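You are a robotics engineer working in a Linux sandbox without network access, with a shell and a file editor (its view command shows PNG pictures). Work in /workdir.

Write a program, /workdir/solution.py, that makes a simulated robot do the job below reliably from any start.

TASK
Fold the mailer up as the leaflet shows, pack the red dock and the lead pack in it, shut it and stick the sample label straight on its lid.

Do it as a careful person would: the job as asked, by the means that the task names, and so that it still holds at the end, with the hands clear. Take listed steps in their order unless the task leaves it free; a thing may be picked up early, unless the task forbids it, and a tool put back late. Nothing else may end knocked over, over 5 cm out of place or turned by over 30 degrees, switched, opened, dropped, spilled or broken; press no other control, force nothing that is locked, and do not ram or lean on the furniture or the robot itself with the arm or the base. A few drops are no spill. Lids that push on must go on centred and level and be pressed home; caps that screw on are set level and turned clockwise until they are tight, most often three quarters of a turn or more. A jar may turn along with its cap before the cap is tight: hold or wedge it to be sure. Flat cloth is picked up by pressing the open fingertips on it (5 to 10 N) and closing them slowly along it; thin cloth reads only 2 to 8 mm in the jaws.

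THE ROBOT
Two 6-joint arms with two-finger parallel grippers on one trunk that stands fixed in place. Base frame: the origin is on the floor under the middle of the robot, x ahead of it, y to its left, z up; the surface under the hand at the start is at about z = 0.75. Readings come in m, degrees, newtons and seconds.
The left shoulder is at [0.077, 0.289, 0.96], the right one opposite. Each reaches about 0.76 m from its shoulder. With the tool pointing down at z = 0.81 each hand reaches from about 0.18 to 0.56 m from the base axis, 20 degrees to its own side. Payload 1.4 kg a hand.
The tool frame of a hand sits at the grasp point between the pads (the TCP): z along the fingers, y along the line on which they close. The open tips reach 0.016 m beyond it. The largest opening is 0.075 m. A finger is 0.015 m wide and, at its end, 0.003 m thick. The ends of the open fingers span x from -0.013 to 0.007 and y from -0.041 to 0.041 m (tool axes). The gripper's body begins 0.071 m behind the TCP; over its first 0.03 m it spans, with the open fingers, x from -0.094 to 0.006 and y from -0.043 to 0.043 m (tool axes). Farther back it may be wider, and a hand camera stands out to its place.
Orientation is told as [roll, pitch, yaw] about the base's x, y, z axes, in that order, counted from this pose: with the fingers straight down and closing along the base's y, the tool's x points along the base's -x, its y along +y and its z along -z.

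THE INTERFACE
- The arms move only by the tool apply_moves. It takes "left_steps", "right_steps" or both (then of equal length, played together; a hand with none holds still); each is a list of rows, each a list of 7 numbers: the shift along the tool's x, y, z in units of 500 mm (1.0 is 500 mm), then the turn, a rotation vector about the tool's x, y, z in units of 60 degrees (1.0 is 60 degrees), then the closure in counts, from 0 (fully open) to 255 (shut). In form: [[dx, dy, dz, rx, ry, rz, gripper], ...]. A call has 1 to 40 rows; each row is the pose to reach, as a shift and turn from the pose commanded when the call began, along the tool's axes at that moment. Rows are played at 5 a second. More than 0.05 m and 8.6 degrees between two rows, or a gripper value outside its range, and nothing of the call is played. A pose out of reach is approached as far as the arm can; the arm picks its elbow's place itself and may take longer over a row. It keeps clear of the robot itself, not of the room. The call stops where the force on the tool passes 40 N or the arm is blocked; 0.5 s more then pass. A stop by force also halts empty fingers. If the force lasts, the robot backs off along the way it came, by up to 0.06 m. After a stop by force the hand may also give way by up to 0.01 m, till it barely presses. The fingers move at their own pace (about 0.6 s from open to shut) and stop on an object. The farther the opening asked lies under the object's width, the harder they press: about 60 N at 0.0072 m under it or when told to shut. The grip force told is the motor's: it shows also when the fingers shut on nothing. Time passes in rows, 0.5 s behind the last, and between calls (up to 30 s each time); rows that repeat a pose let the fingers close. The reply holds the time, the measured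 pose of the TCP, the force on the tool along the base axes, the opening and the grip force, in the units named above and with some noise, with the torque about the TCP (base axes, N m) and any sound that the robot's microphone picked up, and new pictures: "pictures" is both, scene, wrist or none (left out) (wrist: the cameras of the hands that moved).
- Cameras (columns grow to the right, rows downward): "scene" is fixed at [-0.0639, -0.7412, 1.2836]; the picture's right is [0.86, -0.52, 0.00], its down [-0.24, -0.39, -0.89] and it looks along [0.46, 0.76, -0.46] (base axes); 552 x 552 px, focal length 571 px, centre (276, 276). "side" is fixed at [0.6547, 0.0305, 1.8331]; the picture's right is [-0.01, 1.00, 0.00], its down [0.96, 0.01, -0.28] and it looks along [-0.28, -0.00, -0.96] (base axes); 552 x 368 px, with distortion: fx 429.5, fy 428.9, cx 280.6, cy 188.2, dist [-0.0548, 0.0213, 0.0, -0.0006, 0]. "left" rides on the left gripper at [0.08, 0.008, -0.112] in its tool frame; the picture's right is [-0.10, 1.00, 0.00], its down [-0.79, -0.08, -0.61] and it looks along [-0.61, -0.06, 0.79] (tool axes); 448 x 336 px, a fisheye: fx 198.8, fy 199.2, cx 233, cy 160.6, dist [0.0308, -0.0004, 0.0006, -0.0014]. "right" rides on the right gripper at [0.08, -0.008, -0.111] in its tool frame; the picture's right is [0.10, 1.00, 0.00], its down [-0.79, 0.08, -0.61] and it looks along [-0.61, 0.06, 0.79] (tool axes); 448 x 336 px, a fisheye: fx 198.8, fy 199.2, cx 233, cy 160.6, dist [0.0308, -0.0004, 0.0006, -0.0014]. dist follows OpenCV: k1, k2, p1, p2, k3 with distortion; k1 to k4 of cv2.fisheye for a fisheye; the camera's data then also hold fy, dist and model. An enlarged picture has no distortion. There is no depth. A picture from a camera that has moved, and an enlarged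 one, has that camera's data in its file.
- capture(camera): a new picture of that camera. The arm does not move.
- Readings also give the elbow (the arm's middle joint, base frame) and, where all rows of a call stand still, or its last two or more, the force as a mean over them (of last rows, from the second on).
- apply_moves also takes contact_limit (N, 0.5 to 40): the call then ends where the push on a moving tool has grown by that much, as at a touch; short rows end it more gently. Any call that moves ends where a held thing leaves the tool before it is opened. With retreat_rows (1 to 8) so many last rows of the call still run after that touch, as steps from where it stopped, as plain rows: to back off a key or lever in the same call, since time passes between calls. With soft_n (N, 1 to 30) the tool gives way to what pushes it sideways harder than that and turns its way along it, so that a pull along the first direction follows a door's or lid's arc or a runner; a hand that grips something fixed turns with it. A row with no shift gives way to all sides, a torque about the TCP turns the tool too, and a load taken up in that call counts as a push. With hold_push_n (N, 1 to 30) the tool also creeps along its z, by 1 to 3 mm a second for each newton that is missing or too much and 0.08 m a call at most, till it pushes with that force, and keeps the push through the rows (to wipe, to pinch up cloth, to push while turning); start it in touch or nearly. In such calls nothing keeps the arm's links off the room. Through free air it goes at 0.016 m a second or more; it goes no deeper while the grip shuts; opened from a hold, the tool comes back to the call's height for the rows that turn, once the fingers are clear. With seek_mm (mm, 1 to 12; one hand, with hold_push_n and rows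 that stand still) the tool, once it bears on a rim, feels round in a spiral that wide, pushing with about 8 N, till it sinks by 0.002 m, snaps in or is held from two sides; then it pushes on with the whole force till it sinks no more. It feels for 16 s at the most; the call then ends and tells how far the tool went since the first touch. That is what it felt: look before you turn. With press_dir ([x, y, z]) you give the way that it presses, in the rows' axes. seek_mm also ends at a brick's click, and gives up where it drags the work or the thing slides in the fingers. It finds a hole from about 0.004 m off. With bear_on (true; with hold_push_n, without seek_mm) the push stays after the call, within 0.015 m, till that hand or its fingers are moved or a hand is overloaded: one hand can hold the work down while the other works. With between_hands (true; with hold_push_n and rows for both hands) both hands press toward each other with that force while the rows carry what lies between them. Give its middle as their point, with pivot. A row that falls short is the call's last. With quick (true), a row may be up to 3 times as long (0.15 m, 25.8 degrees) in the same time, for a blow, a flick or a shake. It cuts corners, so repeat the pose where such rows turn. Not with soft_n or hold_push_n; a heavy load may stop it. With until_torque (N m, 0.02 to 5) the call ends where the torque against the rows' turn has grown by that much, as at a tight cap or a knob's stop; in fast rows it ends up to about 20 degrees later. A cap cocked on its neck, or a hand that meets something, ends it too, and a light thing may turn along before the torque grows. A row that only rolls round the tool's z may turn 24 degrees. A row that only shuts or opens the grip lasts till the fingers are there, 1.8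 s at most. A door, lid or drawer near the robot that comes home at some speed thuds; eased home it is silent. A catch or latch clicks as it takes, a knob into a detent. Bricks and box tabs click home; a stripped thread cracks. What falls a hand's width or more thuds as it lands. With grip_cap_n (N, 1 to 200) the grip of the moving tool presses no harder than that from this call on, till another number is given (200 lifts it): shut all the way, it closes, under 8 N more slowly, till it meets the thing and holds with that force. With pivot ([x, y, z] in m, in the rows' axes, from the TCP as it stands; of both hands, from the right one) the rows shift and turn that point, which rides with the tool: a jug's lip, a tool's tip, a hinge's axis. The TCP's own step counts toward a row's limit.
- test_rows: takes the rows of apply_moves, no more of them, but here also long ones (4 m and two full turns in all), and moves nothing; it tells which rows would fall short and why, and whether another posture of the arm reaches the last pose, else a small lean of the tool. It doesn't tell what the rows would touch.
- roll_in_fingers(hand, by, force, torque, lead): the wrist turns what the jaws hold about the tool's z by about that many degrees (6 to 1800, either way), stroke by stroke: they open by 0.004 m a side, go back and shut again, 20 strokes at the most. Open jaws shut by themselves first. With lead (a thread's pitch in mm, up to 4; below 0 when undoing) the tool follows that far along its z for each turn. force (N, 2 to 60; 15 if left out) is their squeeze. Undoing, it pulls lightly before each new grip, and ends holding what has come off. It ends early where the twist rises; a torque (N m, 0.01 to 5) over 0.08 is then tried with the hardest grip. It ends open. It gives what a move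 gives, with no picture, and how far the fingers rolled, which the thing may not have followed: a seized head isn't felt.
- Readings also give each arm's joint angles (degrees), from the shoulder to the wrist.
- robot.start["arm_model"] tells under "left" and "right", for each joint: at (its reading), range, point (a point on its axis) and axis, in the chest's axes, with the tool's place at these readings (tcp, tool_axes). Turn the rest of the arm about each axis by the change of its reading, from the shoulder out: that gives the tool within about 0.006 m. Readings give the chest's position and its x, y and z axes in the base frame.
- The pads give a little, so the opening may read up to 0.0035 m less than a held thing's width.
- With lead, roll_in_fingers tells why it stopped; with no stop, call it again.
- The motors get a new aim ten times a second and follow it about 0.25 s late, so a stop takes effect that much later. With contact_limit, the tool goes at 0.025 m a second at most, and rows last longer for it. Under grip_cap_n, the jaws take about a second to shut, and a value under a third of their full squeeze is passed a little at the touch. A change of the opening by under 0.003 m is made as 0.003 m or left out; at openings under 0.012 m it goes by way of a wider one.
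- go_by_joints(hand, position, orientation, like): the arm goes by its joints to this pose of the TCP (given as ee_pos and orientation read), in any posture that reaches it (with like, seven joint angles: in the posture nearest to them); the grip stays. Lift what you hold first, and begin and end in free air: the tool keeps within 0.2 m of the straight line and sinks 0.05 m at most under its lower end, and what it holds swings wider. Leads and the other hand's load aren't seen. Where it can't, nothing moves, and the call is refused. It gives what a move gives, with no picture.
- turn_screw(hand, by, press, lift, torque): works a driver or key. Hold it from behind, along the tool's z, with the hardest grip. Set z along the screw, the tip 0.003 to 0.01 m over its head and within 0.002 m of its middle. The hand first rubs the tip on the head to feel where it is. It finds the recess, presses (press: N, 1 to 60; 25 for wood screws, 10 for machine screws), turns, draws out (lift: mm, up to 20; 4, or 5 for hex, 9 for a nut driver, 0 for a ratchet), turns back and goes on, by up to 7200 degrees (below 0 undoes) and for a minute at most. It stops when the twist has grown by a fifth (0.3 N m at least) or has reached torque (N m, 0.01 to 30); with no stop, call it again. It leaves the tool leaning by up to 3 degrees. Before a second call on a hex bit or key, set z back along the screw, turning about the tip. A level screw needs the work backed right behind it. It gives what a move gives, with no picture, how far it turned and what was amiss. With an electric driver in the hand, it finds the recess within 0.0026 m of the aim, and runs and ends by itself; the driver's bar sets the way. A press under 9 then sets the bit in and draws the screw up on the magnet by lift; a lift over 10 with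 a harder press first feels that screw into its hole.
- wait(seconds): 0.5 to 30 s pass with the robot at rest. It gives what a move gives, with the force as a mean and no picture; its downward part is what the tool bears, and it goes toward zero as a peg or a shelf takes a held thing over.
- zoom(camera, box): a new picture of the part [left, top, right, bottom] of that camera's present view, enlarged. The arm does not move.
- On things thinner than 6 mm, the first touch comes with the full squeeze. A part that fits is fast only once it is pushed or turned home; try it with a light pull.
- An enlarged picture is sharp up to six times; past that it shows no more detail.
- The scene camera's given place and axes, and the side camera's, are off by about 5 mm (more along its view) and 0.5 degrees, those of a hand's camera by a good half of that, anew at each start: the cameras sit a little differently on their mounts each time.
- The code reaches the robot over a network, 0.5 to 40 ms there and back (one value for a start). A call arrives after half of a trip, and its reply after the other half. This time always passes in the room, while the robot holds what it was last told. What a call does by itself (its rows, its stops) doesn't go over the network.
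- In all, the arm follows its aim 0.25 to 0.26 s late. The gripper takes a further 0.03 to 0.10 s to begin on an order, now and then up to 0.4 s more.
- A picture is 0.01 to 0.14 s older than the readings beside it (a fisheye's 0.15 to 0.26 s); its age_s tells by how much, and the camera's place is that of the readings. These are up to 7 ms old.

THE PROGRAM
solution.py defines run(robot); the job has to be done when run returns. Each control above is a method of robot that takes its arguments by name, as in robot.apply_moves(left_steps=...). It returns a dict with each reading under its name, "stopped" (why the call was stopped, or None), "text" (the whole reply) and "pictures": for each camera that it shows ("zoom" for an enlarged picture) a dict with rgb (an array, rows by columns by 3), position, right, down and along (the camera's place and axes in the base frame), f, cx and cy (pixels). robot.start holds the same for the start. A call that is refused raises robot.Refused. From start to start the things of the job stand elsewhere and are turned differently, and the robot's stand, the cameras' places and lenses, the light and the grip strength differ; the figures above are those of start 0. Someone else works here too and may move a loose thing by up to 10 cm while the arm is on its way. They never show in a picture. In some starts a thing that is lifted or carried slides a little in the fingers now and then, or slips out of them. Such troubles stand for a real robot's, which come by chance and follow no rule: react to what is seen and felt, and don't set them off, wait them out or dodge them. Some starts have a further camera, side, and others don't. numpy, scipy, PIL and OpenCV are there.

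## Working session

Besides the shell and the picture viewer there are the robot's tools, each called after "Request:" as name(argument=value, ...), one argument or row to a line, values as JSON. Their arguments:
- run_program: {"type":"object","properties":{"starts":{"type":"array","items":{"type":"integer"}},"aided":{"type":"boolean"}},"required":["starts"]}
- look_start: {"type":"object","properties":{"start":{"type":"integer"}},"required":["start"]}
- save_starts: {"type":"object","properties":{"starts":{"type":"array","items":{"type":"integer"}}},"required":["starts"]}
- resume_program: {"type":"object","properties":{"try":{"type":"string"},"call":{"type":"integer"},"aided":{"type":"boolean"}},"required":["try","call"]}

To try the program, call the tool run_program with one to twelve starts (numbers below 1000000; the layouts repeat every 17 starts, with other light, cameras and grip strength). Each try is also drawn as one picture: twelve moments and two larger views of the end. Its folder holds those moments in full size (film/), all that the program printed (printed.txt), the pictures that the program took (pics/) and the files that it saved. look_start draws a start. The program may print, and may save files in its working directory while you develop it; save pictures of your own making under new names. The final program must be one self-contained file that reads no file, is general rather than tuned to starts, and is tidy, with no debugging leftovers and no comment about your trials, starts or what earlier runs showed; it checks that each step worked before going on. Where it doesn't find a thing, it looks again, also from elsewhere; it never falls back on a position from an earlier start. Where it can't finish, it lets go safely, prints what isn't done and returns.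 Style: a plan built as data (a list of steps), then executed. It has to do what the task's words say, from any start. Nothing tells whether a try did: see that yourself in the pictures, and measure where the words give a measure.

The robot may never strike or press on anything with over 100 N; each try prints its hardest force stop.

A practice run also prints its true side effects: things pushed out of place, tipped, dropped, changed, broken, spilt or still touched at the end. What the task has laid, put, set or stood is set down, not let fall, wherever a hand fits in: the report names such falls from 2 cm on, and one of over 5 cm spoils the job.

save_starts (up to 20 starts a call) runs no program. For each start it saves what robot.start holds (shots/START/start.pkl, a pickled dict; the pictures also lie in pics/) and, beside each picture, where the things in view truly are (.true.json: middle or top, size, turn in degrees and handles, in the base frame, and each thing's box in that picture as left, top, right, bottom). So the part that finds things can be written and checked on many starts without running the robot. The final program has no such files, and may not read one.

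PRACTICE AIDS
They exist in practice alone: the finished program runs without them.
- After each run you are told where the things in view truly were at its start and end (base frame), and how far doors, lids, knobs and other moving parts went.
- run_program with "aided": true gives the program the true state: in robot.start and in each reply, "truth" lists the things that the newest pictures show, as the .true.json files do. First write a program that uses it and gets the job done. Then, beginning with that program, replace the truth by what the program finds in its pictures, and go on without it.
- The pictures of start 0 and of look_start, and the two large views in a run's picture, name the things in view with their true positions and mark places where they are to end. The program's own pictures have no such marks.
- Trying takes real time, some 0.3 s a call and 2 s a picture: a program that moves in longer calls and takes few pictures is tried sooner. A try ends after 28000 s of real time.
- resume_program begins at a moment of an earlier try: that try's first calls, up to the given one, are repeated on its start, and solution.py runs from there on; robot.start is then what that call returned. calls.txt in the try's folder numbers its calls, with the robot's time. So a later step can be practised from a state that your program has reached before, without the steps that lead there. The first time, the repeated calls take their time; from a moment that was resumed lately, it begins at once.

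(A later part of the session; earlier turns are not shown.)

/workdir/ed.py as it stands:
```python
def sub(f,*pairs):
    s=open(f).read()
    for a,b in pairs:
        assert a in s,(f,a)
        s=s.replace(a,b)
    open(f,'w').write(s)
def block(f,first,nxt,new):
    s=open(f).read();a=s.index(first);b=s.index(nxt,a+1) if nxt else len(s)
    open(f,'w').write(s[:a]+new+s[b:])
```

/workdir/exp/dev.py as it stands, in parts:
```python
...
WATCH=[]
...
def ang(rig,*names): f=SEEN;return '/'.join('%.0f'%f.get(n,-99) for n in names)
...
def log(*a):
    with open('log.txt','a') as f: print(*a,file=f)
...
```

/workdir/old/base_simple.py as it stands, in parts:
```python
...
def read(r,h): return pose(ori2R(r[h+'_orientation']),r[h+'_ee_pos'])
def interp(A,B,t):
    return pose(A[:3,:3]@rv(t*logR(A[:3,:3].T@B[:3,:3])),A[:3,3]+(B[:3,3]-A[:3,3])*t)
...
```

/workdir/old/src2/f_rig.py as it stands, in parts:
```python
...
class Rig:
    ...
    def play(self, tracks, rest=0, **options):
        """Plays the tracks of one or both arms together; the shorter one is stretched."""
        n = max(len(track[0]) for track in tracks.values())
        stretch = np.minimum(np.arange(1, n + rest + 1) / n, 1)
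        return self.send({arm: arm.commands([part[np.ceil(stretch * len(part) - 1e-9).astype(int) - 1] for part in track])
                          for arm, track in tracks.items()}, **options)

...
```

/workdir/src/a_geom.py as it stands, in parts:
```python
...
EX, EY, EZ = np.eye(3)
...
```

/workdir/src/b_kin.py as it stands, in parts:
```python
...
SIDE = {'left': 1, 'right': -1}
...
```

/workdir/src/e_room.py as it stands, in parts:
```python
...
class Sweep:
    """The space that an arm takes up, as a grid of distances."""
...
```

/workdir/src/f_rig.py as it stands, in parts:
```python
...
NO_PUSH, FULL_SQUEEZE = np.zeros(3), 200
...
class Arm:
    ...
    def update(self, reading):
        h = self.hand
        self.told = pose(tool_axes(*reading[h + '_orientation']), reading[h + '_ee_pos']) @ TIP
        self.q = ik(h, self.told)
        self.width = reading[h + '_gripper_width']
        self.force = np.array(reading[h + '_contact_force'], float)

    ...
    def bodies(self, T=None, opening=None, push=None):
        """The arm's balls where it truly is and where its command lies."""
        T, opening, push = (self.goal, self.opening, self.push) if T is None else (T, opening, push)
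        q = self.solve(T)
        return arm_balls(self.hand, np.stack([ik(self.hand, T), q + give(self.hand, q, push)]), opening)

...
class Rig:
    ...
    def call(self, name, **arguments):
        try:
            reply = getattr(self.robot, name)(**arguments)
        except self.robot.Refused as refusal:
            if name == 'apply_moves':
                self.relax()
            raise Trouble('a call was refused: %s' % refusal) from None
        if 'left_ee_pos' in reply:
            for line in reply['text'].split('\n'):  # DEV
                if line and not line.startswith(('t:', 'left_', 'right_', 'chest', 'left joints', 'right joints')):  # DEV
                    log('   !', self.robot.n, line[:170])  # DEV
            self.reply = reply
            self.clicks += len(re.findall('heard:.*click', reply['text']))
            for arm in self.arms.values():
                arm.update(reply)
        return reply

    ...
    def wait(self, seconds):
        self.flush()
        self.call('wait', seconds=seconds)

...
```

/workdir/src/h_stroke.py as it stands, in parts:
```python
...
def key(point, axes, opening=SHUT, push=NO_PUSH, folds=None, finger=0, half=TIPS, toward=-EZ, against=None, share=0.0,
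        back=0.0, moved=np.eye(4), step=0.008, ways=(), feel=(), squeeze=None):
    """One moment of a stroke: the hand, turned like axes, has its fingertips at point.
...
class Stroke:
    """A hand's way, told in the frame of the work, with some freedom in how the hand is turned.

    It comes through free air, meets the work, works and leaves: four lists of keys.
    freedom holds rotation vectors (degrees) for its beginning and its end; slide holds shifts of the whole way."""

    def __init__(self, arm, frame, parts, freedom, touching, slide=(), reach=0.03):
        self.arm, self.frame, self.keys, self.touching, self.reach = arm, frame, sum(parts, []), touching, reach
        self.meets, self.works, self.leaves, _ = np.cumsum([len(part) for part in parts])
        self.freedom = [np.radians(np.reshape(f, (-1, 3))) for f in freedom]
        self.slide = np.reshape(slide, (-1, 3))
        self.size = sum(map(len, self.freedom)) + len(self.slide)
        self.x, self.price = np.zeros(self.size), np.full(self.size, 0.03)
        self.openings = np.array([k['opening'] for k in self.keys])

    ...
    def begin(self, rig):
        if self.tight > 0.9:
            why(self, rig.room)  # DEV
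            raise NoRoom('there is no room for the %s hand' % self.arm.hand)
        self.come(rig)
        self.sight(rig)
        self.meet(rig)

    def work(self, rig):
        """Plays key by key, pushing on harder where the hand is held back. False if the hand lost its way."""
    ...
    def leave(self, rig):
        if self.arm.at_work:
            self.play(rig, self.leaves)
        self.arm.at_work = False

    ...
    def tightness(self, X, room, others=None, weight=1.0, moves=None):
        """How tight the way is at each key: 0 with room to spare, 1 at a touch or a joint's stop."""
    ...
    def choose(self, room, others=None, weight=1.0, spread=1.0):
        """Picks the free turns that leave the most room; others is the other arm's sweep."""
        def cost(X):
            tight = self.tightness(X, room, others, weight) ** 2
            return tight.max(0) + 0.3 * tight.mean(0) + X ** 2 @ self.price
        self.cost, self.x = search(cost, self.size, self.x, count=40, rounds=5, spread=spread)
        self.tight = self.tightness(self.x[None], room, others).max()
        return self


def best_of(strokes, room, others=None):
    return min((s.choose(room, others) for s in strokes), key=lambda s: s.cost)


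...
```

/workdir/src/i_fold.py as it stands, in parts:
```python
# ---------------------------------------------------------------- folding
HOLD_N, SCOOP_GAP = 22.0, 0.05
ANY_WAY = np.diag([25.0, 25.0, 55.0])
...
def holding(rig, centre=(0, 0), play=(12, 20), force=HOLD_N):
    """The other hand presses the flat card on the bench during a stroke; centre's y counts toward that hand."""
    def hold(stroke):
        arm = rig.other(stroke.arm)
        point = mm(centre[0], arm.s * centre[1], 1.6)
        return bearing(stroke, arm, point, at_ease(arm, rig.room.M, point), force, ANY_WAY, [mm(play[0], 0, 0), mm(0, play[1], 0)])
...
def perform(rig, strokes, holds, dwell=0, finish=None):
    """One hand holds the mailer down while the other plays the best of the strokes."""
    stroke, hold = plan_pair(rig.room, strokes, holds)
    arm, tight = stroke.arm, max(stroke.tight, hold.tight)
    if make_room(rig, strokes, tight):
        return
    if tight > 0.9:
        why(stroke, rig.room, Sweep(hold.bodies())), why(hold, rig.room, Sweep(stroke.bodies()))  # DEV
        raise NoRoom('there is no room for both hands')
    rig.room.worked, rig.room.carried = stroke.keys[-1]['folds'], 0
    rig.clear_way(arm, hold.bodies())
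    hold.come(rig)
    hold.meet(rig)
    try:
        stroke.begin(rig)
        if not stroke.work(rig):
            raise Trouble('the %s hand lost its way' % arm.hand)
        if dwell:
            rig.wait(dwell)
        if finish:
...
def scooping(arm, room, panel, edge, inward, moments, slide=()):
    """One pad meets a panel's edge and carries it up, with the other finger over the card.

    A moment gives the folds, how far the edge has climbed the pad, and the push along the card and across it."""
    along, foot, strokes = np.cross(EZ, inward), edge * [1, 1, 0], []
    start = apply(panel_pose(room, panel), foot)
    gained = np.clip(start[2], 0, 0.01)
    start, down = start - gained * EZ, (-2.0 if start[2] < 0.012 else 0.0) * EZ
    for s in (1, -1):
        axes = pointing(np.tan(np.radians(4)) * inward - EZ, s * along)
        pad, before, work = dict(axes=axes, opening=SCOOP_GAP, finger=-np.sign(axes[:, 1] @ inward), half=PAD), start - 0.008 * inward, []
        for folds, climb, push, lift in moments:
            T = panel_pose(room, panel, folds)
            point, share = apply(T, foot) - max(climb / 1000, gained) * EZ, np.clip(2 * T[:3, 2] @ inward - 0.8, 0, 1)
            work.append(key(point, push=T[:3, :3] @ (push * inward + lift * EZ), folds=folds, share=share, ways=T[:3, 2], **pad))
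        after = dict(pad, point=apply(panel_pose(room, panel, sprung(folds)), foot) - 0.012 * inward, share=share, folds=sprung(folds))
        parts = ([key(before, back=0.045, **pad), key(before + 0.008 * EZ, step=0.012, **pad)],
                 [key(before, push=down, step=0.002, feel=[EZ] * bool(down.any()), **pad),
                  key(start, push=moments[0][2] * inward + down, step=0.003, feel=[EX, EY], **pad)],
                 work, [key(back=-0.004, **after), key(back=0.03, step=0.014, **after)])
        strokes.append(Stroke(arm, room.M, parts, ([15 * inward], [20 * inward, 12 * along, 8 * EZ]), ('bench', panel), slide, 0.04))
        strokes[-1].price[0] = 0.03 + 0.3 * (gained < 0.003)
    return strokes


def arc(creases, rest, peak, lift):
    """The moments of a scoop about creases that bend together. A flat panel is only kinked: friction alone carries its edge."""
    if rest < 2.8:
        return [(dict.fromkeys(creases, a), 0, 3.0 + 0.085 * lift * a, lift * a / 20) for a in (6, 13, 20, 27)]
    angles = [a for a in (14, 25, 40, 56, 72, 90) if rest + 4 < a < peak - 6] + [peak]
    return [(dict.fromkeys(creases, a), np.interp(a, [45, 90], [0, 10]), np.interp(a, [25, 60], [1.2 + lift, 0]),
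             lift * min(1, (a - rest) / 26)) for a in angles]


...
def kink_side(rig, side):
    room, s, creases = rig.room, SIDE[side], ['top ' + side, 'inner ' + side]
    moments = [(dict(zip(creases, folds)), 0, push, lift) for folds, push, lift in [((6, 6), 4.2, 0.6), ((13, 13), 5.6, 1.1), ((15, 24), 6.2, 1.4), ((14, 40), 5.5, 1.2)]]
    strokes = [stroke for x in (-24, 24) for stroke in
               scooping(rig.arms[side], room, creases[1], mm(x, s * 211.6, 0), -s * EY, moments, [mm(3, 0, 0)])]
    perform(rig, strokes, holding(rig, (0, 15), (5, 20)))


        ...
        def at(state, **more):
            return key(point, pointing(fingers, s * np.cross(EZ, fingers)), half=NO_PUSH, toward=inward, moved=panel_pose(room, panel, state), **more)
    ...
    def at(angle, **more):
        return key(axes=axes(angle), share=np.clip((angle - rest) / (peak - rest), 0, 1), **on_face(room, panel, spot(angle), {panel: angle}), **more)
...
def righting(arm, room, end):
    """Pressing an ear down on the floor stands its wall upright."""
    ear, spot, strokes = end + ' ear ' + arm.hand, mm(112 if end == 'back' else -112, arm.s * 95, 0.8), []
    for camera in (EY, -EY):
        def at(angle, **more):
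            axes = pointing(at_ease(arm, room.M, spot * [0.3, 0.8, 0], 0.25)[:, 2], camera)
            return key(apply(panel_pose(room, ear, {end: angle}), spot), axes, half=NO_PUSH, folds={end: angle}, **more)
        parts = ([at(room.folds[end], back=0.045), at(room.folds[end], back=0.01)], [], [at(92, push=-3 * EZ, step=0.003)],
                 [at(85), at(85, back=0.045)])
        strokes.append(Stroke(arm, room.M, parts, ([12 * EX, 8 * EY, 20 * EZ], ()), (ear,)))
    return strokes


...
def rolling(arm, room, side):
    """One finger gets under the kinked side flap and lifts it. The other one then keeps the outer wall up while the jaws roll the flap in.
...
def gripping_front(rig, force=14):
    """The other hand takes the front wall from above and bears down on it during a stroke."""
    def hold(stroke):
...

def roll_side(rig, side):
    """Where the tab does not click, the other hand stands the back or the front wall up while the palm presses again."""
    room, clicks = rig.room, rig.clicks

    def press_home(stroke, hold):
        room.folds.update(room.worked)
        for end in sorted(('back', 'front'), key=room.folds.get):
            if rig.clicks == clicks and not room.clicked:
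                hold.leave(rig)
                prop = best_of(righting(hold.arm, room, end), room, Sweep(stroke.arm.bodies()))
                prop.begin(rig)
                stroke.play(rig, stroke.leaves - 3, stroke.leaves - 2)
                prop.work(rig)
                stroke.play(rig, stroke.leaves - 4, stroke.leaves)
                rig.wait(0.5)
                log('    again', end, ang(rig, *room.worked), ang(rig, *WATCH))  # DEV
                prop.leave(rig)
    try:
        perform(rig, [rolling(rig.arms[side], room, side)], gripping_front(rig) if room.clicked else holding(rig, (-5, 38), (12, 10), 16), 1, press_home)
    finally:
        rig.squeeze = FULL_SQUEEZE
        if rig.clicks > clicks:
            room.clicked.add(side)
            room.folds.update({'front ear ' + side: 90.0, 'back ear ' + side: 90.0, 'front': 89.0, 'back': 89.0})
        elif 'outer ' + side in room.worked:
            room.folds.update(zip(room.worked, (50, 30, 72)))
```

```bash
cd /workdir && grep -h '^V\|^rest\|plan\|Error\|Trouble' runs/087*/log.txt | cut -c1-120
```

```text
   plan left 0 0.13 [-0.2 -0.2  0.1 -0.   0.6] 0.16 [ 0.9  0.9 -0.4 -0.1 -0.4]
V a move fell short: stopped in row 7 (right hand): the force on the tool passed its limit at 40 N (the readings are fro
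V (4, 50, 6) 4:2/10 -4:6/13 7:3/11 39:0/0 10:3/0 12:3/11
V (2.5, 66, 6) 4:4/10 4:4/11 7:3/11 7:3/10 10:4/11 12:3/11
V (2.5, 50, 6) 4:3/10 8:3/11 10:3/11 11:4/11 13:3/10
V (2.5, 66, 8.5) 6:2/9 7:2/9 1:2/9 11:2/10 12:2/10 14:2/0
rest 0.3
   plan left 0 0.15 [0.  0.  0.  0.  0.1] 0.0 [ 0.4  0.5 -0.2 -0.3 -0.3]
V (4, 50, 6) 2:4/8 2:3/10 2:3/8 3:5/9 3:5/8 3:6/10
V (2.5, 66, 6) 2:3/8 2:2/7 3:7/10 3:6/8 3:3/9 3:5/11
V (2.5, 50, 6) 2:2/8 3:4/9 2:4/9 3:3/7 3:5/0 3:3/7
V (2.5, 66, 8.5) 3:4/11 4:3/8 4:4/9 4:4/11 4:4/11 4:5/8
rest 0.0
   plan right 0 0.05 [0. 0. 0. 0. 0.] 0.27 [-0.8  0.6 -0.1  0.8 -0.1]
V (4, 50, 6) 2:2/10 3:2/9 3:2/9 3:1/8 4:2/9 4:3/9
V (2.5, 66, 6) 2:2/8 2:2/9 3:2/9 3:4/9 3:3/8 3:3/8
V (2.5, 50, 6) 3:2/8 3:2/8 3:2/10 3:3/10 3:3/9 4:3/8
V (2.5, 66, 8.5) 3:2/7 4:3/8 4:2/7 4:3/7 4:3/7 4:3/8
rest 0.0
```

```bash
cd /workdir && cat ed.py && cat > /tmp/e.py <<'E'
from ed import *
sub('src/i_fold.py',
("HOLD_N, SCOOP_GAP = 22.0, 0.05","HOLD_N, SCOOP_GAP = 20.0, 0.05"),
("np.radians(4)) * inward","np.radians(3.3)) * inward"),
("folds=folds, share=share, ways=T[:3, 2], **pad))","folds=folds, share=share, ways=T[:3, 2],\n                            step=np.interp(point[2], [0.016, 0.04], [0.002, 0.008]), **pad))"),
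("""                 [key(before, push=down, step=0.002, feel=[EZ] * bool(down.any()), **pad),
                  key(start, push=moments[0][2] * inward + down, step=0.003, feel=[EX, EY], **pad)],""",
"""                 [key(before, push=down, step=0.002, feel=[EZ] * bool(down.any()), **pad)]
                 + [key(start, push=min(push, moments[0][2]) * inward + down, step=0.003, **pad) for push in (3.5, 3.5, 4.5, 5.5)]
                 + [key(start, push=moments[0][2] * inward + down, feel=[EX, EY], **pad)],"""),
("""        strokes[-1].price[0] = 0.03 + 0.3 * (gained < 0.003)
""","""        strokes[-1].price[0], strokes[-1].kind = 0.03 + 0.3 * (gained < 0.003), (panel, *edge, s * (panel != 'front'))
"""),
("0, 3.0 + 0.085 * lift * a, lift","0, max(3.0 + 0.085 * lift * a, 6), lift"),
("((6, 6), 4.2, 0.6)","((6, 6), 5.6, 0.6)"),
("""    rig.room.worked, rig.room.carried = stroke.keys[-1]['folds'], 0
""","""    rig.room.worked, rig.room.carried = stroke.keys[-1]['folds'], 0
    rig.room.tried[stroke.kind] += stroke.kind is not None
"""))
sub('src/h_stroke.py',
("slide holds shifts of the whole way.\"\"\"","slide holds shifts of the whole way.\n    A kind of stroke that has been tried again and again gives way to other kinds.\"\"\""),
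("self.x, self.price = np.zeros(self.size), np.full(self.size, 0.03)","self.x, self.price, self.kind = np.zeros(self.size), np.full(self.size, 0.03), None"),
("""        self.tight = self.tightness(self.x[None], room, others).max()
""","""        self.cost += np.clip(0.25 * (room.tried[self.kind] - 1), 0, 0.5) + 0.01 * room.tried[self.kind]
        self.tight = self.tightness(self.x[None], room, others).max()
"""))
E
PYTHONPATH=. python3 /tmp/e.py; awk '/## roll in the left wall/{n++} n==2' runs/083_start74/log.txt | head -62 | cut -c1-130
```

```text
def sub(f,*pairs):
    s=open(f).read()
    for a,b in pairs:
        assert a in s,(f,a)
        s=s.replace(a,b)
    open(f,'w').write(s)
def block(f,first,nxt,new):
    s=open(f).read();a=s.index(first);b=s.index(nxt,a+1) if nxt else len(s)
    open(f,'w').write(s[:a]+new+s[b:])
## roll in the left wall
   plan left 0 0.09 [ 0.6 -0.  -0.2] 0.15 [ 0.7  0.5 -0.7  0.7  1.1]
   ! 390 stops so far: 1, the hardest at 44 N
   near 0.74 [-0.6  0.2  1.1] [ 0.2 -0.1  0.2]
   ! 392 stops so far: 1, the hardest at 44 N
   ! 393 stops so far: 1, the hardest at 44 N
     4 @393 [-1.  3. -1.] [0. 0.] 13/10/40 [4, 12, 48] 85/80 w 0 0
   ! 394 stops so far: 1, the hardest at 44 N
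     5 @394 [ 0.  1. -0.] [-0.6  0. ] 31/10/38 [26, 12, 44] 85/80 w 0 0
   ! 395 stops so far: 1, the hardest at 44 N
     6 @395 [ 0. -3.  2.] [-0.7 -0. ] 54/9/38 [50, 12, 42] 85/80 w 30 30
   ! 396 stops so far: 1, the hardest at 44 N
     7 @396 [2. 1. 2.] [-0.2  0.3] 79/8/36 [72, 12, 42] 85/79 w 64 64
   ! 397 stops so far: 1, the hardest at 44 N
     8 @397 [ 2. -0. -0.] [-0.5  0.6] 90/11/41 [86, 12, 48] 85/79 w 64 64
   ! 398 stops so far: 1, the hardest at 44 N
     9 @398 [4. 2. 2.] [0.5] 91/18/61 [90, 12, 61] 85/79 w 58 58
   ! 399 stops so far: 1, the hardest at 44 N
     10 @399 [5. 3. 1.] [0.8] 92/17/78 [90, 12, 79] 85/79 w 52 52
   ! 400 stops so far: 1, the hardest at 44 N
     11 @400 [ 6.  2. -1.] [1.] 92/16/97 [90, 12, 100] 85/79 w 46 46
   ! 401 stops so far: 1, the hardest at 44 N
     12 @401 [  9.   2. -11.] [0.9] 91/10/118 [90, 12, 125] 85/79 w 36 36
   ! 402 stops so far: 1, the hardest at 44 N
     13 @402 [9. 1. 4.] [-1.] 90/30/130 [90, 32, 125] 85/79 w 26 26
   ! 403 stops so far: 1, the hardest at 44 N
     14 @403 [9. 2. 5.] [-0.3] 90/54/126 [90, 55, 125] 85/79 w 6 2
   ! 404 stops so far: 1, the hardest at 44 N
     15 @404 [11. -2.  4.] [] 90/55/125 [90, 90, 90] 85/79 w 6 2
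   ! 405 stops so far: 1, the hardest at 44 N
     16 @405 [11. -2.  1.] [] 90/55/124 [90, 90, 90] 85/79 w 6 2
   ! 406 stops so far: 1, the hardest at 44 N
     17 @406 [13. -1.  4.] [] 90/56/124 [90, 90, 90] 85/80 w 6 2
   ! 407 stops so far: 1, the hardest at 44 N
     18 @407 [20. -3. 13.] [] 90/56/123 [90, 90, 90] 85/80 w 6 2
   ! 408 stops so far: 1, the hardest at 44 N
   ! 409 stops so far: 1, the hardest at 44 N
   near 0.7 [ 1.7 -0.4  2.1] [0.2 0.9 0.4]
   ! 411 stops so far: 1, the hardest at 44 N
   ! 412 stops so far: 1, the hardest at 44 N
   ! 413 stops so far: 1, the hardest at 44 N
   ! 414 stops so far: 1, the hardest at 44 N
     2 @414 [-5.  3. -2.] [] 82 [92] 85/82 w 0 0
   ! 415 stops so far: 1, the hardest at 44 N
   ! 416 stops so far: 1, the hardest at 44 N
    again back 90/78/102 85/82
   ! 417 stops so far: 1, the hardest at 44 N
   near 0.66 [4.7 0.6 3.8] [0.  2.4 0.3]
   ! 419 stops so far: 1, the hardest at 44 N
   ! 420 stops so far: 1, the hardest at 44 N
   ! 421 stops so far: 1, the hardest at 44 N
     2 @421 [ 2. -1. -4.] [] 91 [92] 91/83 w 0 0
   ! 422 stops so far: 1, the hardest at 44 N
   ! 423 stops so far: 1, the hardest at 44 N
    again front 90/84/96 91/83
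   ! 424 stops so far: 1, the hardest at 44 N
   ! 425 stops so far: 1, the hardest at 44 N
   ! 429 stops so far: 1, the hardest at 44 N
== @429 t716 q0.73/1 back=83 BEL=65(89) BER=89 front=92 FEL=58(90) FER=89 IL=48(101) lid=-57 OL=91 TL=31(78) WL=39 M 445 107 0
## fold in the left front ear
   plan left 1 2.1 [1.  0.9 1.3 1.1 0.7 0.4] 0.33 [ 0.6  0.1 -1.1  0.3 -0.4]
   place 109.4 7.7 2.1 [0.447 0.089] 1
```

```bash
cd /workdir && cat src/g_track.py
```

```text
# ---------------------------------------------------------------- following the mailer
NAMES = list(PANELS)
PARENTS = [None if parent is None else NAMES.index(parent) for parent, *_ in PANELS.values()]


def carried_by():
    """[a, b] tells whether panel b moves along when panel a is folded."""
    carried = np.eye(len(NAMES), dtype=bool)
    for k, parent in enumerate(PARENTS[1:], 1):
        carried[:, k] |= carried[:, parent]
    return carried


def edge_table():
    """Samples of all edges: their panel, the fold that they are the crease of (else 0), and point, direction and normal."""
    rows = []
    for k, (_, _, _, outline) in enumerate(PANELS.values()):
        for sample in edge_samples(outline, 0.007):
            creases = [j for j, (_, at, axis, other) in enumerate(PANELS.values()) if j and k in (j, PARENTS[j])
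                       and norm(np.cross(sample[0] - at, axis)) < 0.0003 and (other @ axis).min() < sample[0] @ axis < (other @ axis).max()]
            if k not in creases:
                rows.append((k, sum(creases), sample))
    return [np.array(column) for column in zip(*rows)]


CARRIED = carried_by()
EDGE_PANEL, EDGE_CREASE, EDGES = edge_table()


def ramp(x, low, high):
    return np.clip((x - low) / (high - low), 0, 1)


class Clues:
    """What a picture shows of card, bench and edges, and what stands in its way."""

    def __init__(self, view, balls, things, slack=(0.003, 0.7)):
        self.view, self.slack, rgb = view, slack, view.smooth
        warm = warmth(rgb)
        shades = np.stack([np.log(rgb.sum(-1) + 40), 4 * warm], -1)
        gx, gy = (cv2.Sobel(shades, -1, *order, scale=1 / 8) for order in ((1, 0), (0, 1)))
        tensor = cv2.GaussianBlur(np.stack([(gx * gx - gy * gy).sum(-1), (2 * gx * gy).sum(-1)], -1), (0, 0), 0.8)
        card = ramp(warm, 0.04, 0.09) * ramp(rgb[..., 1] / (rgb[..., 0] + 1), 0.5, 0.6) * (rgb[..., 0] > rgb[..., 1])
        clear = view.inside(np.stack(np.meshgrid(*map(np.arange, view.size)), -1), 4).astype(np.uint8)
        rings = np.array([[np.cos(a), np.sin(a)] for a in np.linspace(0, 2 * np.pi, 12, endpoint=False)])
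        for centre, radius in zip(balls, np.resize(RADII, len(balls))):
            ray = centre - view.T[:3, 3]
            if norm(ray) > radius + 0.03 and unit(ray) @ view.T[:3, 2] > 0.2:
                ring = centre + (radius + 0.002) * rings @ pointing(ray, view.T[:3, 0])[:, :2].T
                cv2.fillConvexPoly(clear, np.clip(view.project(ring), -9999, 9999).astype(np.int32), 0)
        self.shades, self.things = shades, list(things)
        self.maps = np.dstack([card, is_bench(rgb), clear, tensor]).astype(np.float32)

    def at(self, uv):
        """Card, bench, not hidden, and the two parts of the edges' direction."""
        u, v = np.moveaxis(np.clip(np.round(uv), 0, self.view.size - 1).astype(int), -1, 0)
        return np.moveaxis(self.maps[v, u], -1, 0)

    def in_sight(self, P, poses):
        """Whether points, in batches with their panels' poses, are not hidden by the mailer or other things."""
        eye, seen = self.view.T[:3, 3], np.ones(P.shape[:-1], bool)
        rays = (P - eye).astype(np.float32).swapaxes(-1, -2)
        for planes in [PANEL_SLABS[k] @ inv(poses[..., k, :, :]) for k in range(len(NAMES))] + self.things:
            rate = planes[..., :3].astype(np.float32) @ rays + np.float32(1e-9)
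            t = -(planes @ np.r_[eye, 1])[..., None].astype(np.float32) / rate
            enter, leave = np.where(rate < 0, t, 0).max(-2), np.where(rate > 0, t, 1).min(-2)
            seen &= (enter > leave) | ((1 - enter) * norm(P - eye) < 0.003)
        return seen

    def across(self, P, along, out):
        """Pixels of edge points, and the picture's directions across those edges, outward."""
        uv = self.view.project(P)
        normal = unit((self.view.project(P + 0.001 * along) - uv)[..., ::-1] * [-1, 1] + 1e-9)
        return uv, normal * np.where(((self.view.project(P + 0.001 * out) - uv) * normal).sum(-1) < 0, -1, 1)[..., None]

    def support(self, edges, poses):
        """For each edge sample: above 0 where the picture shows it, below where it does not, 0 where it is hidden."""
        uv, normal = self.across(*edges)
        _, _, clear, a, b = self.at(uv)
        strength = np.sqrt(np.maximum(a * (normal[..., 0] ** 2 - normal[..., 1] ** 2) + 2 * b * normal.prod(-1), 0))
        card, bench, *_ = self.at(self.view.project(edges[0] - 0.005 * edges[2]))
        shown = np.maximum(card, self.at(uv - 2 * normal)[0]) * ramp(strength, 0.012, 0.06) * (1.6 - 0.6 * self.at(uv + 3 * normal)[0])
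        return (shown - 0.45 - bench) * clear * self.in_sight(edges[0], poses)

    def match(self, edges, poses, reach):
        """The edge samples that are seen within reach: their index, how far off (pixels), and how that changes as they move."""
        uv, normal = self.across(*edges)
        index = np.nonzero(self.at(uv)[2] * self.in_sight(edges[0], poses))[0]
        uv, normal, P, s = uv[index], normal[index], edges[0][index], np.arange(-reach - 3, reach + 3.1, 0.5)
        line = uv[:, None] + normal[:, None] * s[:, None]
        shades = np.stack([map_coordinates(self.shades[..., k], line.T[::-1], order=1, mode='nearest').T for k in range(2)], -1)
        card, _, clear, *_ = self.at(line)
        strength = norm(shades[:, 7:-5] - shades[:, 5:-7])
        peak = (strength > np.roll(strength, 1, 1)) & (strength >= np.roll(strength, -1, 1)) & (abs(s[6:-6]) < reach)
        merit = peak * np.sqrt(ramp(strength, 0.025, 0.5)) * card[:, :-12] * (2 - card[:, 12:]) * clear[:, 12:] * np.exp(-(s[6:-6] / reach) ** 2)
        good = np.nonzero(merit.max(1, initial=0) > 0.1)[0]
        k, P, normal = merit[good].argmax(1), P[good], normal[good]
        a, b, c = (strength[good, k + j] for j in (-1, 0, 1))
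        slope = np.stack([((self.view.project(P + 1e-4 * e) - uv[good]) * normal).sum(1) / 1e-4 for e in np.eye(3)], 1)
        rim = CARD / 2 * abs((slope * np.cross(edges[1], edges[2])[index[good]]).sum(1)) * (1 - card[good, k + 12])
        self.expected = len(index)
        return index[good], s[k + 6] + 0.25 * (a - c) / (a - 2 * b + c - 1e-9) - rim, slope


def all_poses(M, folds):
    return np.stack(np.broadcast_arrays(*panel_poses(M, folds).values()), -3)


def placed_edges(poses, chosen):
    """Points, directions and normals of the chosen edge samples."""
    T = poses[..., EDGE_PANEL[chosen], :, :]
    P, along, out = (turned(T[..., :3, :3], EDGES[chosen, k]) for k in range(3))
    return P + T[..., :3, 3], along, out


def slide_to_fit(clues, M, folds, spread):
    """The mailer's rough place: where the pictures show card on it and bench round it."""
    poses = all_poses(M, folds)
    P, _, out = placed_edges(poses, slice(None, None, 2))
    sets = []
    for points, sign in ((np.r_[P - 0.004 * out, P - 0.02 * out], 1), (np.r_[P + 0.004 * out, P + 0.02 * out], -1)):
        for c in clues:
            eye = c.view.T[:3, 3]
            sets.append((c, sign, apply(inv(M), points if sign > 0 else points[c.in_sight(eye + 3 * (points - eye), poses)])))

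    def placed(X):
        return M @ flat_pose(0.01 * X[..., 0], 0.01 * X[..., 1], 3 * X[..., 2], 0)

    def cost(X):
        total = 0.2 * np.sqrt(1 + (X ** 2).sum(1))
        for c, sign, points in sets:
            card, bench, clear, *_ = c.at(c.view.project(apply(placed(X), points[None])))
            total += (clear * (0.3 * (1 - card) + 0.7 * bench if sign > 0 else card) - 0.3 * clear).sum(1)
        return total
    x = search(cost, 3, count=40, rounds=5, spread=spread)[1]
    return placed(search(cost, 3, x, count=30, rounds=4, spread=0.2 * spread)[1])


def fit_edges(clues, M, folds, free, unsure=(), reaches=(7, 5, 3, 2), anchor=0.02):
    """Fits the mailer's place, the free folds and each camera to the edges seen, leaving out the unsure panels.

    Gives the place, the folds, and the share of the edges in sight that were met."""
    folds, turning = dict(folds), [NAMES.index(name) for name in free]
    chosen = np.nonzero(~CARRIED[[NAMES.index(name) for name in unsure]].any(0)[EDGE_PANEL])[0]
    spread = np.concatenate([[anchor, anchor, 10 * anchor], np.full(len(free), 0.1)] + [np.repeat([c.slack[0], np.radians(c.slack[1])], 3) for c in clues])
    total, first = np.zeros(len(spread)), 3 + len(free)
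    for reach in reaches:
        poses, rows, misses = all_poses(M, folds), [], []
        edges = placed_edges(poses, chosen)
        for n, c in enumerate(clues):
            index, miss, slope = c.match(edges, poses, reach)
            P, J = edges[0][index], np.zeros((len(index), len(spread)))
            J[:, :2], J[:, 2] = slope[:, :2], np.cross(P - M[:3, 3], slope)[:, 2]
            for column, k in enumerate(turning, 3):
                _, at, axis, _ = PANELS[NAMES[k]]
                J[:, column] = CARRIED[k, EDGE_PANEL[chosen[index]]] * (np.cross(P - apply(poses[k], at), slope) @ poses[k, :3, :3] @ axis)
            J[:, first + 6 * n:first + 6 * n + 6] = -np.c_[slope, np.cross(P - c.view.T[:3, 3], slope)]
            rows.append(J * spread)
            misses.append(miss)
        J, miss, x = np.concatenate(rows), np.concatenate(misses), np.zeros(len(spread))
        for scale in (0.6, 0.35, 0.25):
            weight = 1 / (1 + ((miss - J @ x) / (scale * reach)) ** 2)
            x = np.linalg.solve(J.T @ (J * weight[:, None]) + np.eye(len(x)), J.T @ (weight * miss) - total)
        total, met, x = total + x, (abs(miss - J @ x) < 1).sum(), x * spread
        M = shift([*x[:2], 0]) @ M @ pose(rv(x[2] * EZ), np.zeros(3))
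        folds.update({name: folds[name] + np.degrees(a) for name, a in zip(free, x[3:])})
        for c, y in zip(clues, x[first:].reshape(-1, 6)):
            c.view.T = pose(rv(y[3:]) @ c.view.T[:3, :3], c.view.T[:3, 3] + y[:3])
    return M, folds, met / max(sum(c.expected for c in clues), 40)


def search_folds(clues, M, folds, name, free, worked):
    """The likeliest angles of a panel and of all that hang on it, and how well the pictures support them."""
    k, expected = NAMES.index(name), folds.get(name, 0.0)
    rigid = CARRIED[k] & ~CARRIED[[NAMES.index(other) for other in worked if other != name and CARRIED[k, NAMES.index(other)]]].any(0)
    chosen = np.nonzero(rigid[EDGE_PANEL])[0]
    bent = np.array([90] + [abs(folds[other]) for other in NAMES[1:]])
    angles, own = np.array([expected]), np.zeros(1)
    if name in free:
        most = {'lid': expected + 55, 'inner': 182 - folds.get(PANELS[name][0], 0)}.get(name.split()[0], 130)
        low, high = (-75, most) if name in worked else (expected - 30, expected + 30)
        angles = np.r_[expected, np.arange(max(low, 0) if PARENTS[k] == 0 else low, high, 1.5)]
        poses = all_poses(M, {**folds, name: angles})
        edges = placed_edges(poses, chosen)
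        support = sum(c.support(edges, poses) for c in clues) * np.interp(bent[EDGE_CREASE[chosen]], [0, 40], [0.4, 1])
        doubt = np.minimum(abs(angles - expected) / (40 if name in worked else 4), 5) + 100 * (edges[0][..., 2].min(1) < TABLE_Z - 0.012)
        own, whole = support[:, EDGE_PANEL[chosen] == k].sum(1) - doubt, support.sum(1) - doubt
        tries = [whole.argmax()]
        for j in np.argsort(-np.maximum(own, whole)):
            if len(tries) < (3 if name in worked and CARRIED[k].sum() > 1 else 1) and abs(angles[tries] - angles[j]).min() > 5:
                tries.append(j)
        angles, own = angles[tries], own[tries]
    results = []
    for angle, score in zip(angles, own):
        found = {**folds, name: angle} if k else folds
        for child in (NAMES[j] for j, parent in enumerate(PARENTS) if parent == k):
            more, found = search_folds(clues, M, found, child, free, worked)
            score += more
        results.append((score, found))
    return max(results, key=lambda result: result[0])


def track(clues, M, folds, free, worked, spread=1.5):
    """The mailer's place and folds, and how sure they are. folds holds what is expected of the panels that were worked on."""
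    M = slide_to_fit(clues, M, folds, spread)
    M, _, _ = fit_edges(clues, M, folds, [], worked)
    _, folds = search_folds(clues, M, folds, 'floor', [name for name in free if not name.startswith('top')], worked)
    return fit_edges(clues, M, folds, free, reaches=(4, 3, 2, 2))


def watch_pose(rig, arm, swing=0.0):
    M = rig.room.M
    return rig.free_pose(arm, pose(rot(EZ, yaw_of(M) / 2 + swing), M[:3, 3]) @ pose(pointing([0.15, -0.45 * arm.s, -1], -EX), mm(-15, 160 * arm.s, 135)))


def box_round(view, point, radius):
    half = view.f[0] * radius / norm(point - view.T[:3, 3]) * view.size / view.size[1]
    corner = np.clip(view.project(point) - half, 0, np.maximum(view.size - 2 * half, 0))
    return [int(v) for v in (*corner, *np.minimum(corner + 2 * half, view.size))]


def fixed_view(rig, camera, point, radius):
    """An enlarged picture of what lies round a point, placed by the camera's corrected pose."""
    whole = rig.fixed[camera]
    view = View(rig.call('zoom', camera=camera, box=box_round(whole, point, radius))['pictures']['zoom'])
    view.T = whole.T @ inv(whole.told) @ view.told
    return view


def clues_of(rig, view, **options):
    balls = np.concatenate([arm_balls(arm.hand, ik(arm.hand, arm.pose), arm.width) for arm in rig.arms.values()])
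    return Clues(view, balls, rig.room.things.values(), **options)


def watch(rig, swing=0.0):
    """Pictures of the mailer from both hands, drawn back, and from the scene camera."""
    for arm in sorted(rig.arms.values(), key=lambda arm: len(arm.queue)):
        with contextlib.suppress(Trouble):
            if not arm.load and (T := watch_pose(rig, arm, swing)) is not None:
                rig.travel(arm, T, OPEN)
            rig.calm(arm)
    with contextlib.suppress(Trouble):
        rig.flush()
    views = [rig.hand_view(arm) for arm in rig.arms.values()]
    return [clues_of(rig, view) for view in views] + [clues_of(rig, fixed_view(rig, 'scene', apply(rig.room.M, mm(50, 0, 40)), 0.24), slack=(0.002, 0.15))]


def readings(room, clues):
    """What the pictures may show of the mailer, with ever less trust in what was expected."""
    locked = [name for name in NAMES if name.split()[-1] in room.clicked and 'wing' not in name or room.clicked and name in ('front', 'back')]
    loose = [name for name in NAMES[1:] if name not in locked]
    worked = [name for name in loose if name in room.worked or 'ear' in name and PANELS[name][0] in room.worked and abs(room.folds[name]) < 45]
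    bent = [name for name in loose if name in worked or abs(room.folds[name]) > 2]
    for spread, free, unsure in ((1.5, bent, worked), (4, loose, bent), (7, loose, loose)):
        yield track(copy.deepcopy(clues), room.M, {**room.folds, **dict.fromkeys(locked, 90.0)}, free, unsure, spread)


def tipped_reading(room, clues):
    """What the pictures show if the box has tipped backward, till its open lid rests on the bench."""
    x, _, z = (placed_edges(all_poses(np.eye(4), room.folds), CARRIED[NAMES.index('lid')][EDGE_PANEL])[0] - PANELS['back'][1]).T
    tipped = copy.copy(room)
    tipped.folds = {**room.folds, 'floor': turn_about(PANELS['back'][1], EY, np.degrees(np.arctan2(z, x).min()))}
    return max(readings(tipped, clues), key=lambda result: result[2])


def look(rig):
    """Sees where the mailer lies and how it is folded; in doubt, with a wider search and from elsewhere."""
    room, results = rig.room, []
    for swing in (0, 20, -20, 0):
        clues = watch(rig, swing)
        dump(rig, 'look', clues)  # DEV
        for result in readings(room, clues):
            results.append(result)
            M, folds, sure = max(results, key=lambda result: result[2])
            if sure > max(0.5 - 0.025 * len(results), 0.33):
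                room.M, room.worked = M, {}
                room.folds.update(folds, **dict.fromkeys(('tuck', 'wing left', 'wing right') if folds['lid'] > 80 else (), 90.0))
                report(rig, sure, len(results))  # DEV
                return
        if room.folds['back'] > 45 and (tipped := tipped_reading(room, clues))[2] > max(sure + 0.1, 0.35):
            room.M, room.folds, results = *tipped[:2], []
            log('TIPPED', round(tipped[2], 2))  # DEV
            with contextlib.suppress(Trouble):
                tip_back(rig)
    raise Trouble('the mailer cannot be made out')


def hand_error(rig, arm):
    """The move from where a hand is thought to be to where its camera sees it against the mailer."""
    room, clue = rig.room, clues_of(rig, rig.hand_view(arm), slack=(0.004, 0.8))
    dump(rig, 'near', [clue], tip=arm.pose)  # DEV
    thought = clue.view.T.copy()
    sure = fit_edges([clue], room.M, room.folds, [], reaches=(12, 8, 5, 3, 2), anchor=1e-5)[2]
    error = clue.view.T @ inv(thought)
    log('   near', round(sure, 2), ((error @ arm.pose - arm.pose)[:3, 3] @ room.M[:3, :3] * 1e3).round(1), np.degrees(log_rot(error[:3, :3])).round(1))  # DEV
    if sure < 0.2:
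        raise Trouble('the mailer is not as it was')
    return error
```

```bash
cd /workdir && cat > /tmp/r.py <<'E'
import glob,re,sys
for d in sorted(glob.glob('/workdir/runs/'+sys.argv[1]+'*')):
    out=[]
    for b in open(d+'/log.txt').read().split('## '):
        k=b.split('\n')[0]
        if k.startswith('straighten'):
            a=re.findall(r'\] (\d+) \[92\]',b);out.append('s%s%s'%(k.split()[2][0],'>'.join(a)))
        if k.startswith('roll') and ' 15 @' in b or k.startswith('roll') and ' 12 @' in b:
            w=re.findall(r'\] (\S+) \[90, 90, 90\] (\S+)',b)
            out.append('| %s %s %s'%(k.split()[3][0],w[-1][1] if w else '',w[-1][0] if w else 'lost'))
            out+=['%s:%s,%s'%(e[0],f,g) for e,f,g in re.findall(r'again (\w+) \d+/(\S+) (\S+)',b)]
            out.append('CLICK' if 'click' in b else 'no')
    print(d[-2:],*out)
E
python3 /tmp/r.py 081; python3 /tmp/r.py 083; sed -n 1,50p src/d_blank.py
```

```text
46 sf92 sb83 | l 85/79 90/55/124 b:82/99,84/82 f:90/90,91/87 CLICK | r 91/88 90/69/111 CLICK
47 sf92 sb83 | l 88/79 90/54/125 b:69/111,88/82 f:91/90,91/88 CLICK | r 91/88 90/64/116 no | r 91/88 90/79/102 CLICK
48 sf92 sb88 | l 88/79 90/52/126 b:75/105,88/82 f:90/90,91/88 CLICK | r 90/88 90/69/111 CLICK
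49
50
51 sf92 sb85 | l 88/79 90/54/125 b:80/101,88/82 f:91/89,91/88 CLICK
52 sf92 sb82 | l 86/81 90/61/119 b:90/90,85/83 CLICK | r 88/88 90/66/114 no | r 88/88 90/90/90 CLICK
53 sf90 sb87 | l 86/80 90/60/120 b:87/93,86/83 f:91/89,91/87 CLICK | r 91/88 90/66/114 no | r 91/88 90/73/108 CLICK
54 sf92 sb84 | l 89/78 90/50/127 b:66/114,89/81 f:91/89,91/88 CLICK | r 90/88 90/72/108 CLICK
55 sf92 sb81 | l 91/80 90/56/124 b:73/107,91/82 f:88/93,91/83 CLICK | r 91/88 90/67/113 no | r 91/88 90/88/92 CLICK
56 sf92 sb78 | l 86/78 90/49/127 b:66/114,86/81 f:89/92,91/83 CLICK
57 sf92 sb87 | l 89/79 90/62/118 b:78/103,89/82 f:92/88,91/88 CLICK
58 sf92 sb84 | l 90/80 90/60/120 b:85/96,90/83 f:91/90,91/87 CLICK | r 90/88 90/72/109 CLICK
59 sf90 sb86 | l 84/80 90/56/123 b:88/92,84/84 CLICK | r 90/88 90/67/114 no | r 90/88 90/85/96 CLICK
60 sf92 sb80 | l 85/80 90/55/124 b:70/110,85/82 f:89/92,91/83 CLICK | r 90/88 90/88/92 CLICK
61 sf92 sb84 | l 88/79 90/53/126 b:66/114,88/81 f:84/96,91/83 no | l 88/82 90/77/104 b:91/90,88/89 CLICK | r 90/89 90/74/106 CLICK
62 sf91 sb84 | l 87/78 90/48/127 b:68/112,87/81 f:90/91,91/83 CLICK | r 90/88 90/70/111 CLICK
64 sf91 sb84 | l 88/79 90/53/126 b:77/103,88/82 f:90/90,91/87 CLICK | r 91/88 90/62/118 no | r 90/88 90/73/107 CLICK
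66
68 sf92 sb85 | l 87/80 90/55/124 b:82/98,87/82 f:92/89,91/88 CLICK | r 91/88 90/92/89 CLICK
69 sf92 sb84 | l 87/81 90/63/117 b:90/90,87/83 CLICK | r 90/88 90/72/108 CLICK
71 sf92 sb83 | l 87/79 90/54/126 b:68/113,87/82 f:89/92,91/83 CLICK | r 90/88 90/67/113 no | r 90/88 90/91/89 CLICK
73 sf92 sb81 | l 88/79 90/55/125 b:89/92,88/83 CLICK | r 91/88 90/64/116 no | r 91/88 90/91/89 CLICK
74 sf92 sb88 | l 85/80 90/56/123 b:78/102,85/82 f:84/96,91/83 no
# ---------------------------------------------------------------- the mailer's die-cut (mm)
# Mailer frame: origin under the middle of the floor, x toward the lid, y to the left.
CARD = 0.0016
FLOOR_X, FLOOR_Y, EAR_Y, WING_Y = 51.0, 80.9, 78.4, 72.7
LID_X, TUCK_X, TOP_Y, INNER_Y = 114.6, 214.6, 145.0, 149.6


def both_halves(half):
    return half + [(x, -y) for x, y in half[::-1]]


def die_cut():
    """name: (parent, point on the crease, axis of the fold, outline)."""
    notch = [(-114.6 + 11 * np.cos(a), 11 * np.sin(a)) for a in np.radians([15, 50, 90])]
    ear = [(53, EAR_Y), (53, 121), (57.5, 125.1), (97, 125), (111.5, 100.3), (113, EAR_Y)]
    wing = [(117.3, WING_Y), (118.5, 82), (121.7, 90.4), (127, 99.3), (136.3, 109.5), (147, 119),
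            (159.3, 128.1), (189.7, 128.1), (209.7, WING_Y)]
    cut = {
        'floor': (None, (0, 0), EY, both_halves([(-FLOOR_X, FLOOR_Y), (FLOOR_X, FLOOR_Y)])),
        'front': ('floor', (-FLOOR_X, 0), EY, both_halves(notch + [(-LID_X, EAR_Y), (-FLOOR_X, EAR_Y)])),
        'back': ('floor', (FLOOR_X, 0), -EY, both_halves([(FLOOR_X, EAR_Y), (LID_X, EAR_Y)])),
        'lid': ('back', (LID_X, 0), -EY, both_halves([(LID_X, WING_Y), (TUCK_X, WING_Y)])),
        'tuck': ('lid', (TUCK_X, 0), -EY, both_halves([(TUCK_X, 68.4), (251, 68.4), (259.3, 66.7), (267, 61.2), (271.3, 54), (273, 46)])),
    }
    for name, s in SIDE.items():
        def side(parent, y, outline):
            return parent, (0, s * y), s * EX, [(a, s * b) for a, b in outline]
        cut['front ear ' + name] = side('front', EAR_Y, [(-x, y) for x, y in ear])
        cut['back ear ' + name] = side('back', EAR_Y, ear)
        cut['wing ' + name] = side('lid', WING_Y, wing)
        cut['outer ' + name] = side('floor', FLOOR_Y, [(-52, FLOOR_Y), (-52, TOP_Y), (52, TOP_Y), (52, FLOOR_Y)])
        cut['top ' + name] = side('outer ' + name, TOP_Y, [(-48.5, TOP_Y), (-48.3, INNER_Y), (48.3, INNER_Y), (48.5, TOP_Y)])
        cut['inner ' + name] = side('top ' + name, INNER_Y, [(-48.3, INNER_Y), (-45.3, 211.6), (-10.8, 211.6), (-7.5, 213.4),
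                                                             (7.5, 213.4), (10.8, 211.6), (45.3, 211.6), (48.3, INNER_Y)])
    return {name: (parent, np.r_[mm(*at), CARD / 2], axis, np.c_[np.array(outline) / 1000, np.full(len(outline), CARD / 2)])
            for name, (parent, at, axis, outline) in cut.items()}


PANELS = die_cut()


def panel_poses(M, folds):
    """Where each panel is, as a move of its place in the flat blank."""
    poses = {}
    for name, (parent, at, axis, _) in PANELS.items():
        poses[name] = M @ folds.get(name, np.eye(4)) if parent is None else poses[parent] @ turn_about(at, axis, folds.get(name, 0.0))
    return poses


def blank_mask(step, reach):
```

```bash
cd /workdir && cat > /tmp/e.py <<'E'
from ed import *
block('src/i_fold.py','def roll_side',None,'''def roll_side(rig, side):
    """The palm presses again and again till the tab clicks. While no side holds them, the other hand stands the back and the front wall up for it."""
    room, clicks = rig.room, rig.clicks
    if side in rolled_in(room.folds) and room.tried['roll in the %s wall' % side] > 1:
        return room.clicked.add(side)

    def press_again(stroke):
        stroke.play(rig, stroke.leaves - 4, stroke.leaves)
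        rig.wait(2)
        log('    again any', ang(rig, *room.worked), ang(rig, *WATCH))  # DEV

    def press_home(stroke, hold):
        room.folds.update(room.worked)
        for end in 2 * sorted(('back', 'front'), key=room.folds.get):
            if rig.clicks == clicks and room.clicked:
                press_again(stroke)
            elif rig.clicks == clicks:
                hold.leave(rig)
                prop = best_of(righting(hold.arm, room, end), room, Sweep(stroke.arm.bodies()))
                prop.begin(rig)
                stroke.play(rig, stroke.leaves - 3, stroke.leaves - 2)
                prop.work(rig)
                press_again(stroke)
                prop.leave(rig)
    try:
        perform(rig, [rolling(rig.arms[side], room, side)], gripping_front(rig) if room.clicked else holding(rig, (-5, 38), (12, 10), 16), 1, press_home)
    finally:
        rig.squeeze = FULL_SQUEEZE
        if rig.clicks > clicks:
            room.clicked.add(side)
            room.folds.update({'front ear ' + side: 90.0, 'back ear ' + side: 90.0, 'front': 89.0, 'back': 89.0})
        elif 'outer ' + side in room.worked:
            room.folds.update(zip(room.worked, (50, 30, 72)))
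''')
sub('src/g_track.py',
('''def look(rig):''','''def rolled_in(folds):
    """The sides that stand upright by themselves, as only a rolled wall does."""
    return [side for side in SIDE if folds['outer ' + side] > 84]


def hidden_folds(folds):
    """What is rolled into a side or shut in by the lid is folded square."""
    names = ['%s %s' % (name, side) for side in rolled_in(folds) for name in ('front ear', 'back ear', 'top', 'inner')]
    return dict.fromkeys(names + ['tuck', 'wing left', 'wing right'] * bool(folds['lid'] > 80), 90.0)


def look(rig):'''),
("**dict.fromkeys(('tuck', 'wing left', 'wing right') if folds['lid'] > 80 else (), 90.0))","**hidden_folds(folds))"))
sub('src/i_fold.py',("[at(92, push=-3 * EZ, step=0.003)]","[at(92, push=-4.5 * EZ, step=0.003)]"))
sub('src/f_rig.py',("'left joints', 'right joints')","'left joints', 'right joints', 'stops so')"))
E
PYTHONPATH=. python3 /tmp/e.py; for s in 58 60 73 64 69; do echo "--- $s"; grep -v 'stops so' runs/083_start$s/log.txt | grep -B6 'TROUBLE' | grep -v '^    ' | grep -B5 'TROUBLE [^t]\|TROUBLE there\|TROUBLE the [dm]' | cut -c1-150; done
```

```text
--- 58
   plan left 3 0.93 [-0.3  0.1  0.1] 0.05 [ 0.6  0.6 -0.4 -0.1  1.2]
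   place 21.8 4.6 0.93 [0.396 0.098] -3
why left [-0.3  0.1  0.1]
  key 2 room 0.6 ball51@[ 27. 308.  99.] strain 0.0  other 0.0
why right [ 0.6  0.6 -0.4 -0.1  1.2]
TROUBLE there is no room for both hands
--- 60
why left [-2.2  2.1  1.8]
  key 1 room 0.7 ball14@[-20. 273.  91.] strain 0.0  other 0.0
  key 2 room 0.9 ball16@[-25. 273.  89.] strain 0.0  other 0.0
  key 3 room 0.8 ball40@[-154.  197.   26.] strain 0.0  other 0.0
why right [ 0.5  0.4 -0.4  0.8  0.8]
TROUBLE there is no room for both hands
--
   near 0.46 [ 0.7 -2.7  2.9] [ 3.1  0.2 -0.1]
   ! 642 left hand out of reach, approached as far as the arm can: row 27 (row 27: the arm would meet the other arm; short by 0.004 m and 0.0 degrees)
TROUBLE a move fell short: out of reach
--- 73
   near 0.68 [0.4 1.  2. ] [-0.2  0.3 -0. ]
TROUBLE the left hand lost its way
--
   near 0.46 [-0.3 -0.6  3.4] [ 1.7 -0.3  0.1]
   ! 735 left hand out of reach, approached as far as the arm can: row 22 (row 22: the arm would meet the other arm; short by 0.005 m and 0.0 degrees)
TROUBLE a move fell short: out of reach
--- 64
   inside dock [  12.9 -340.9] 90.8
## pack the dock
   plan right 26 0.0 [0.]
   find dock 0.6
   close [ -8.5 -12. ] -61.6
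TROUBLE the dock is not where it was
--
   inside dock [  12.1 -339.9] 90.4
## pack the dock
   plan right 26 0.0 [0.]
   find dock 0.6
   close [ -9.4 -12.7] -61.8
TROUBLE the dock is not where it was
--- 69
   inside dock [  33.9 -309. ] 134.9
## pack the dock
   plan right 26 0.0 [0.]
   find dock 0.6
   close [  2.6 -11.2] 39.1
TROUBLE the dock is not where it was
```

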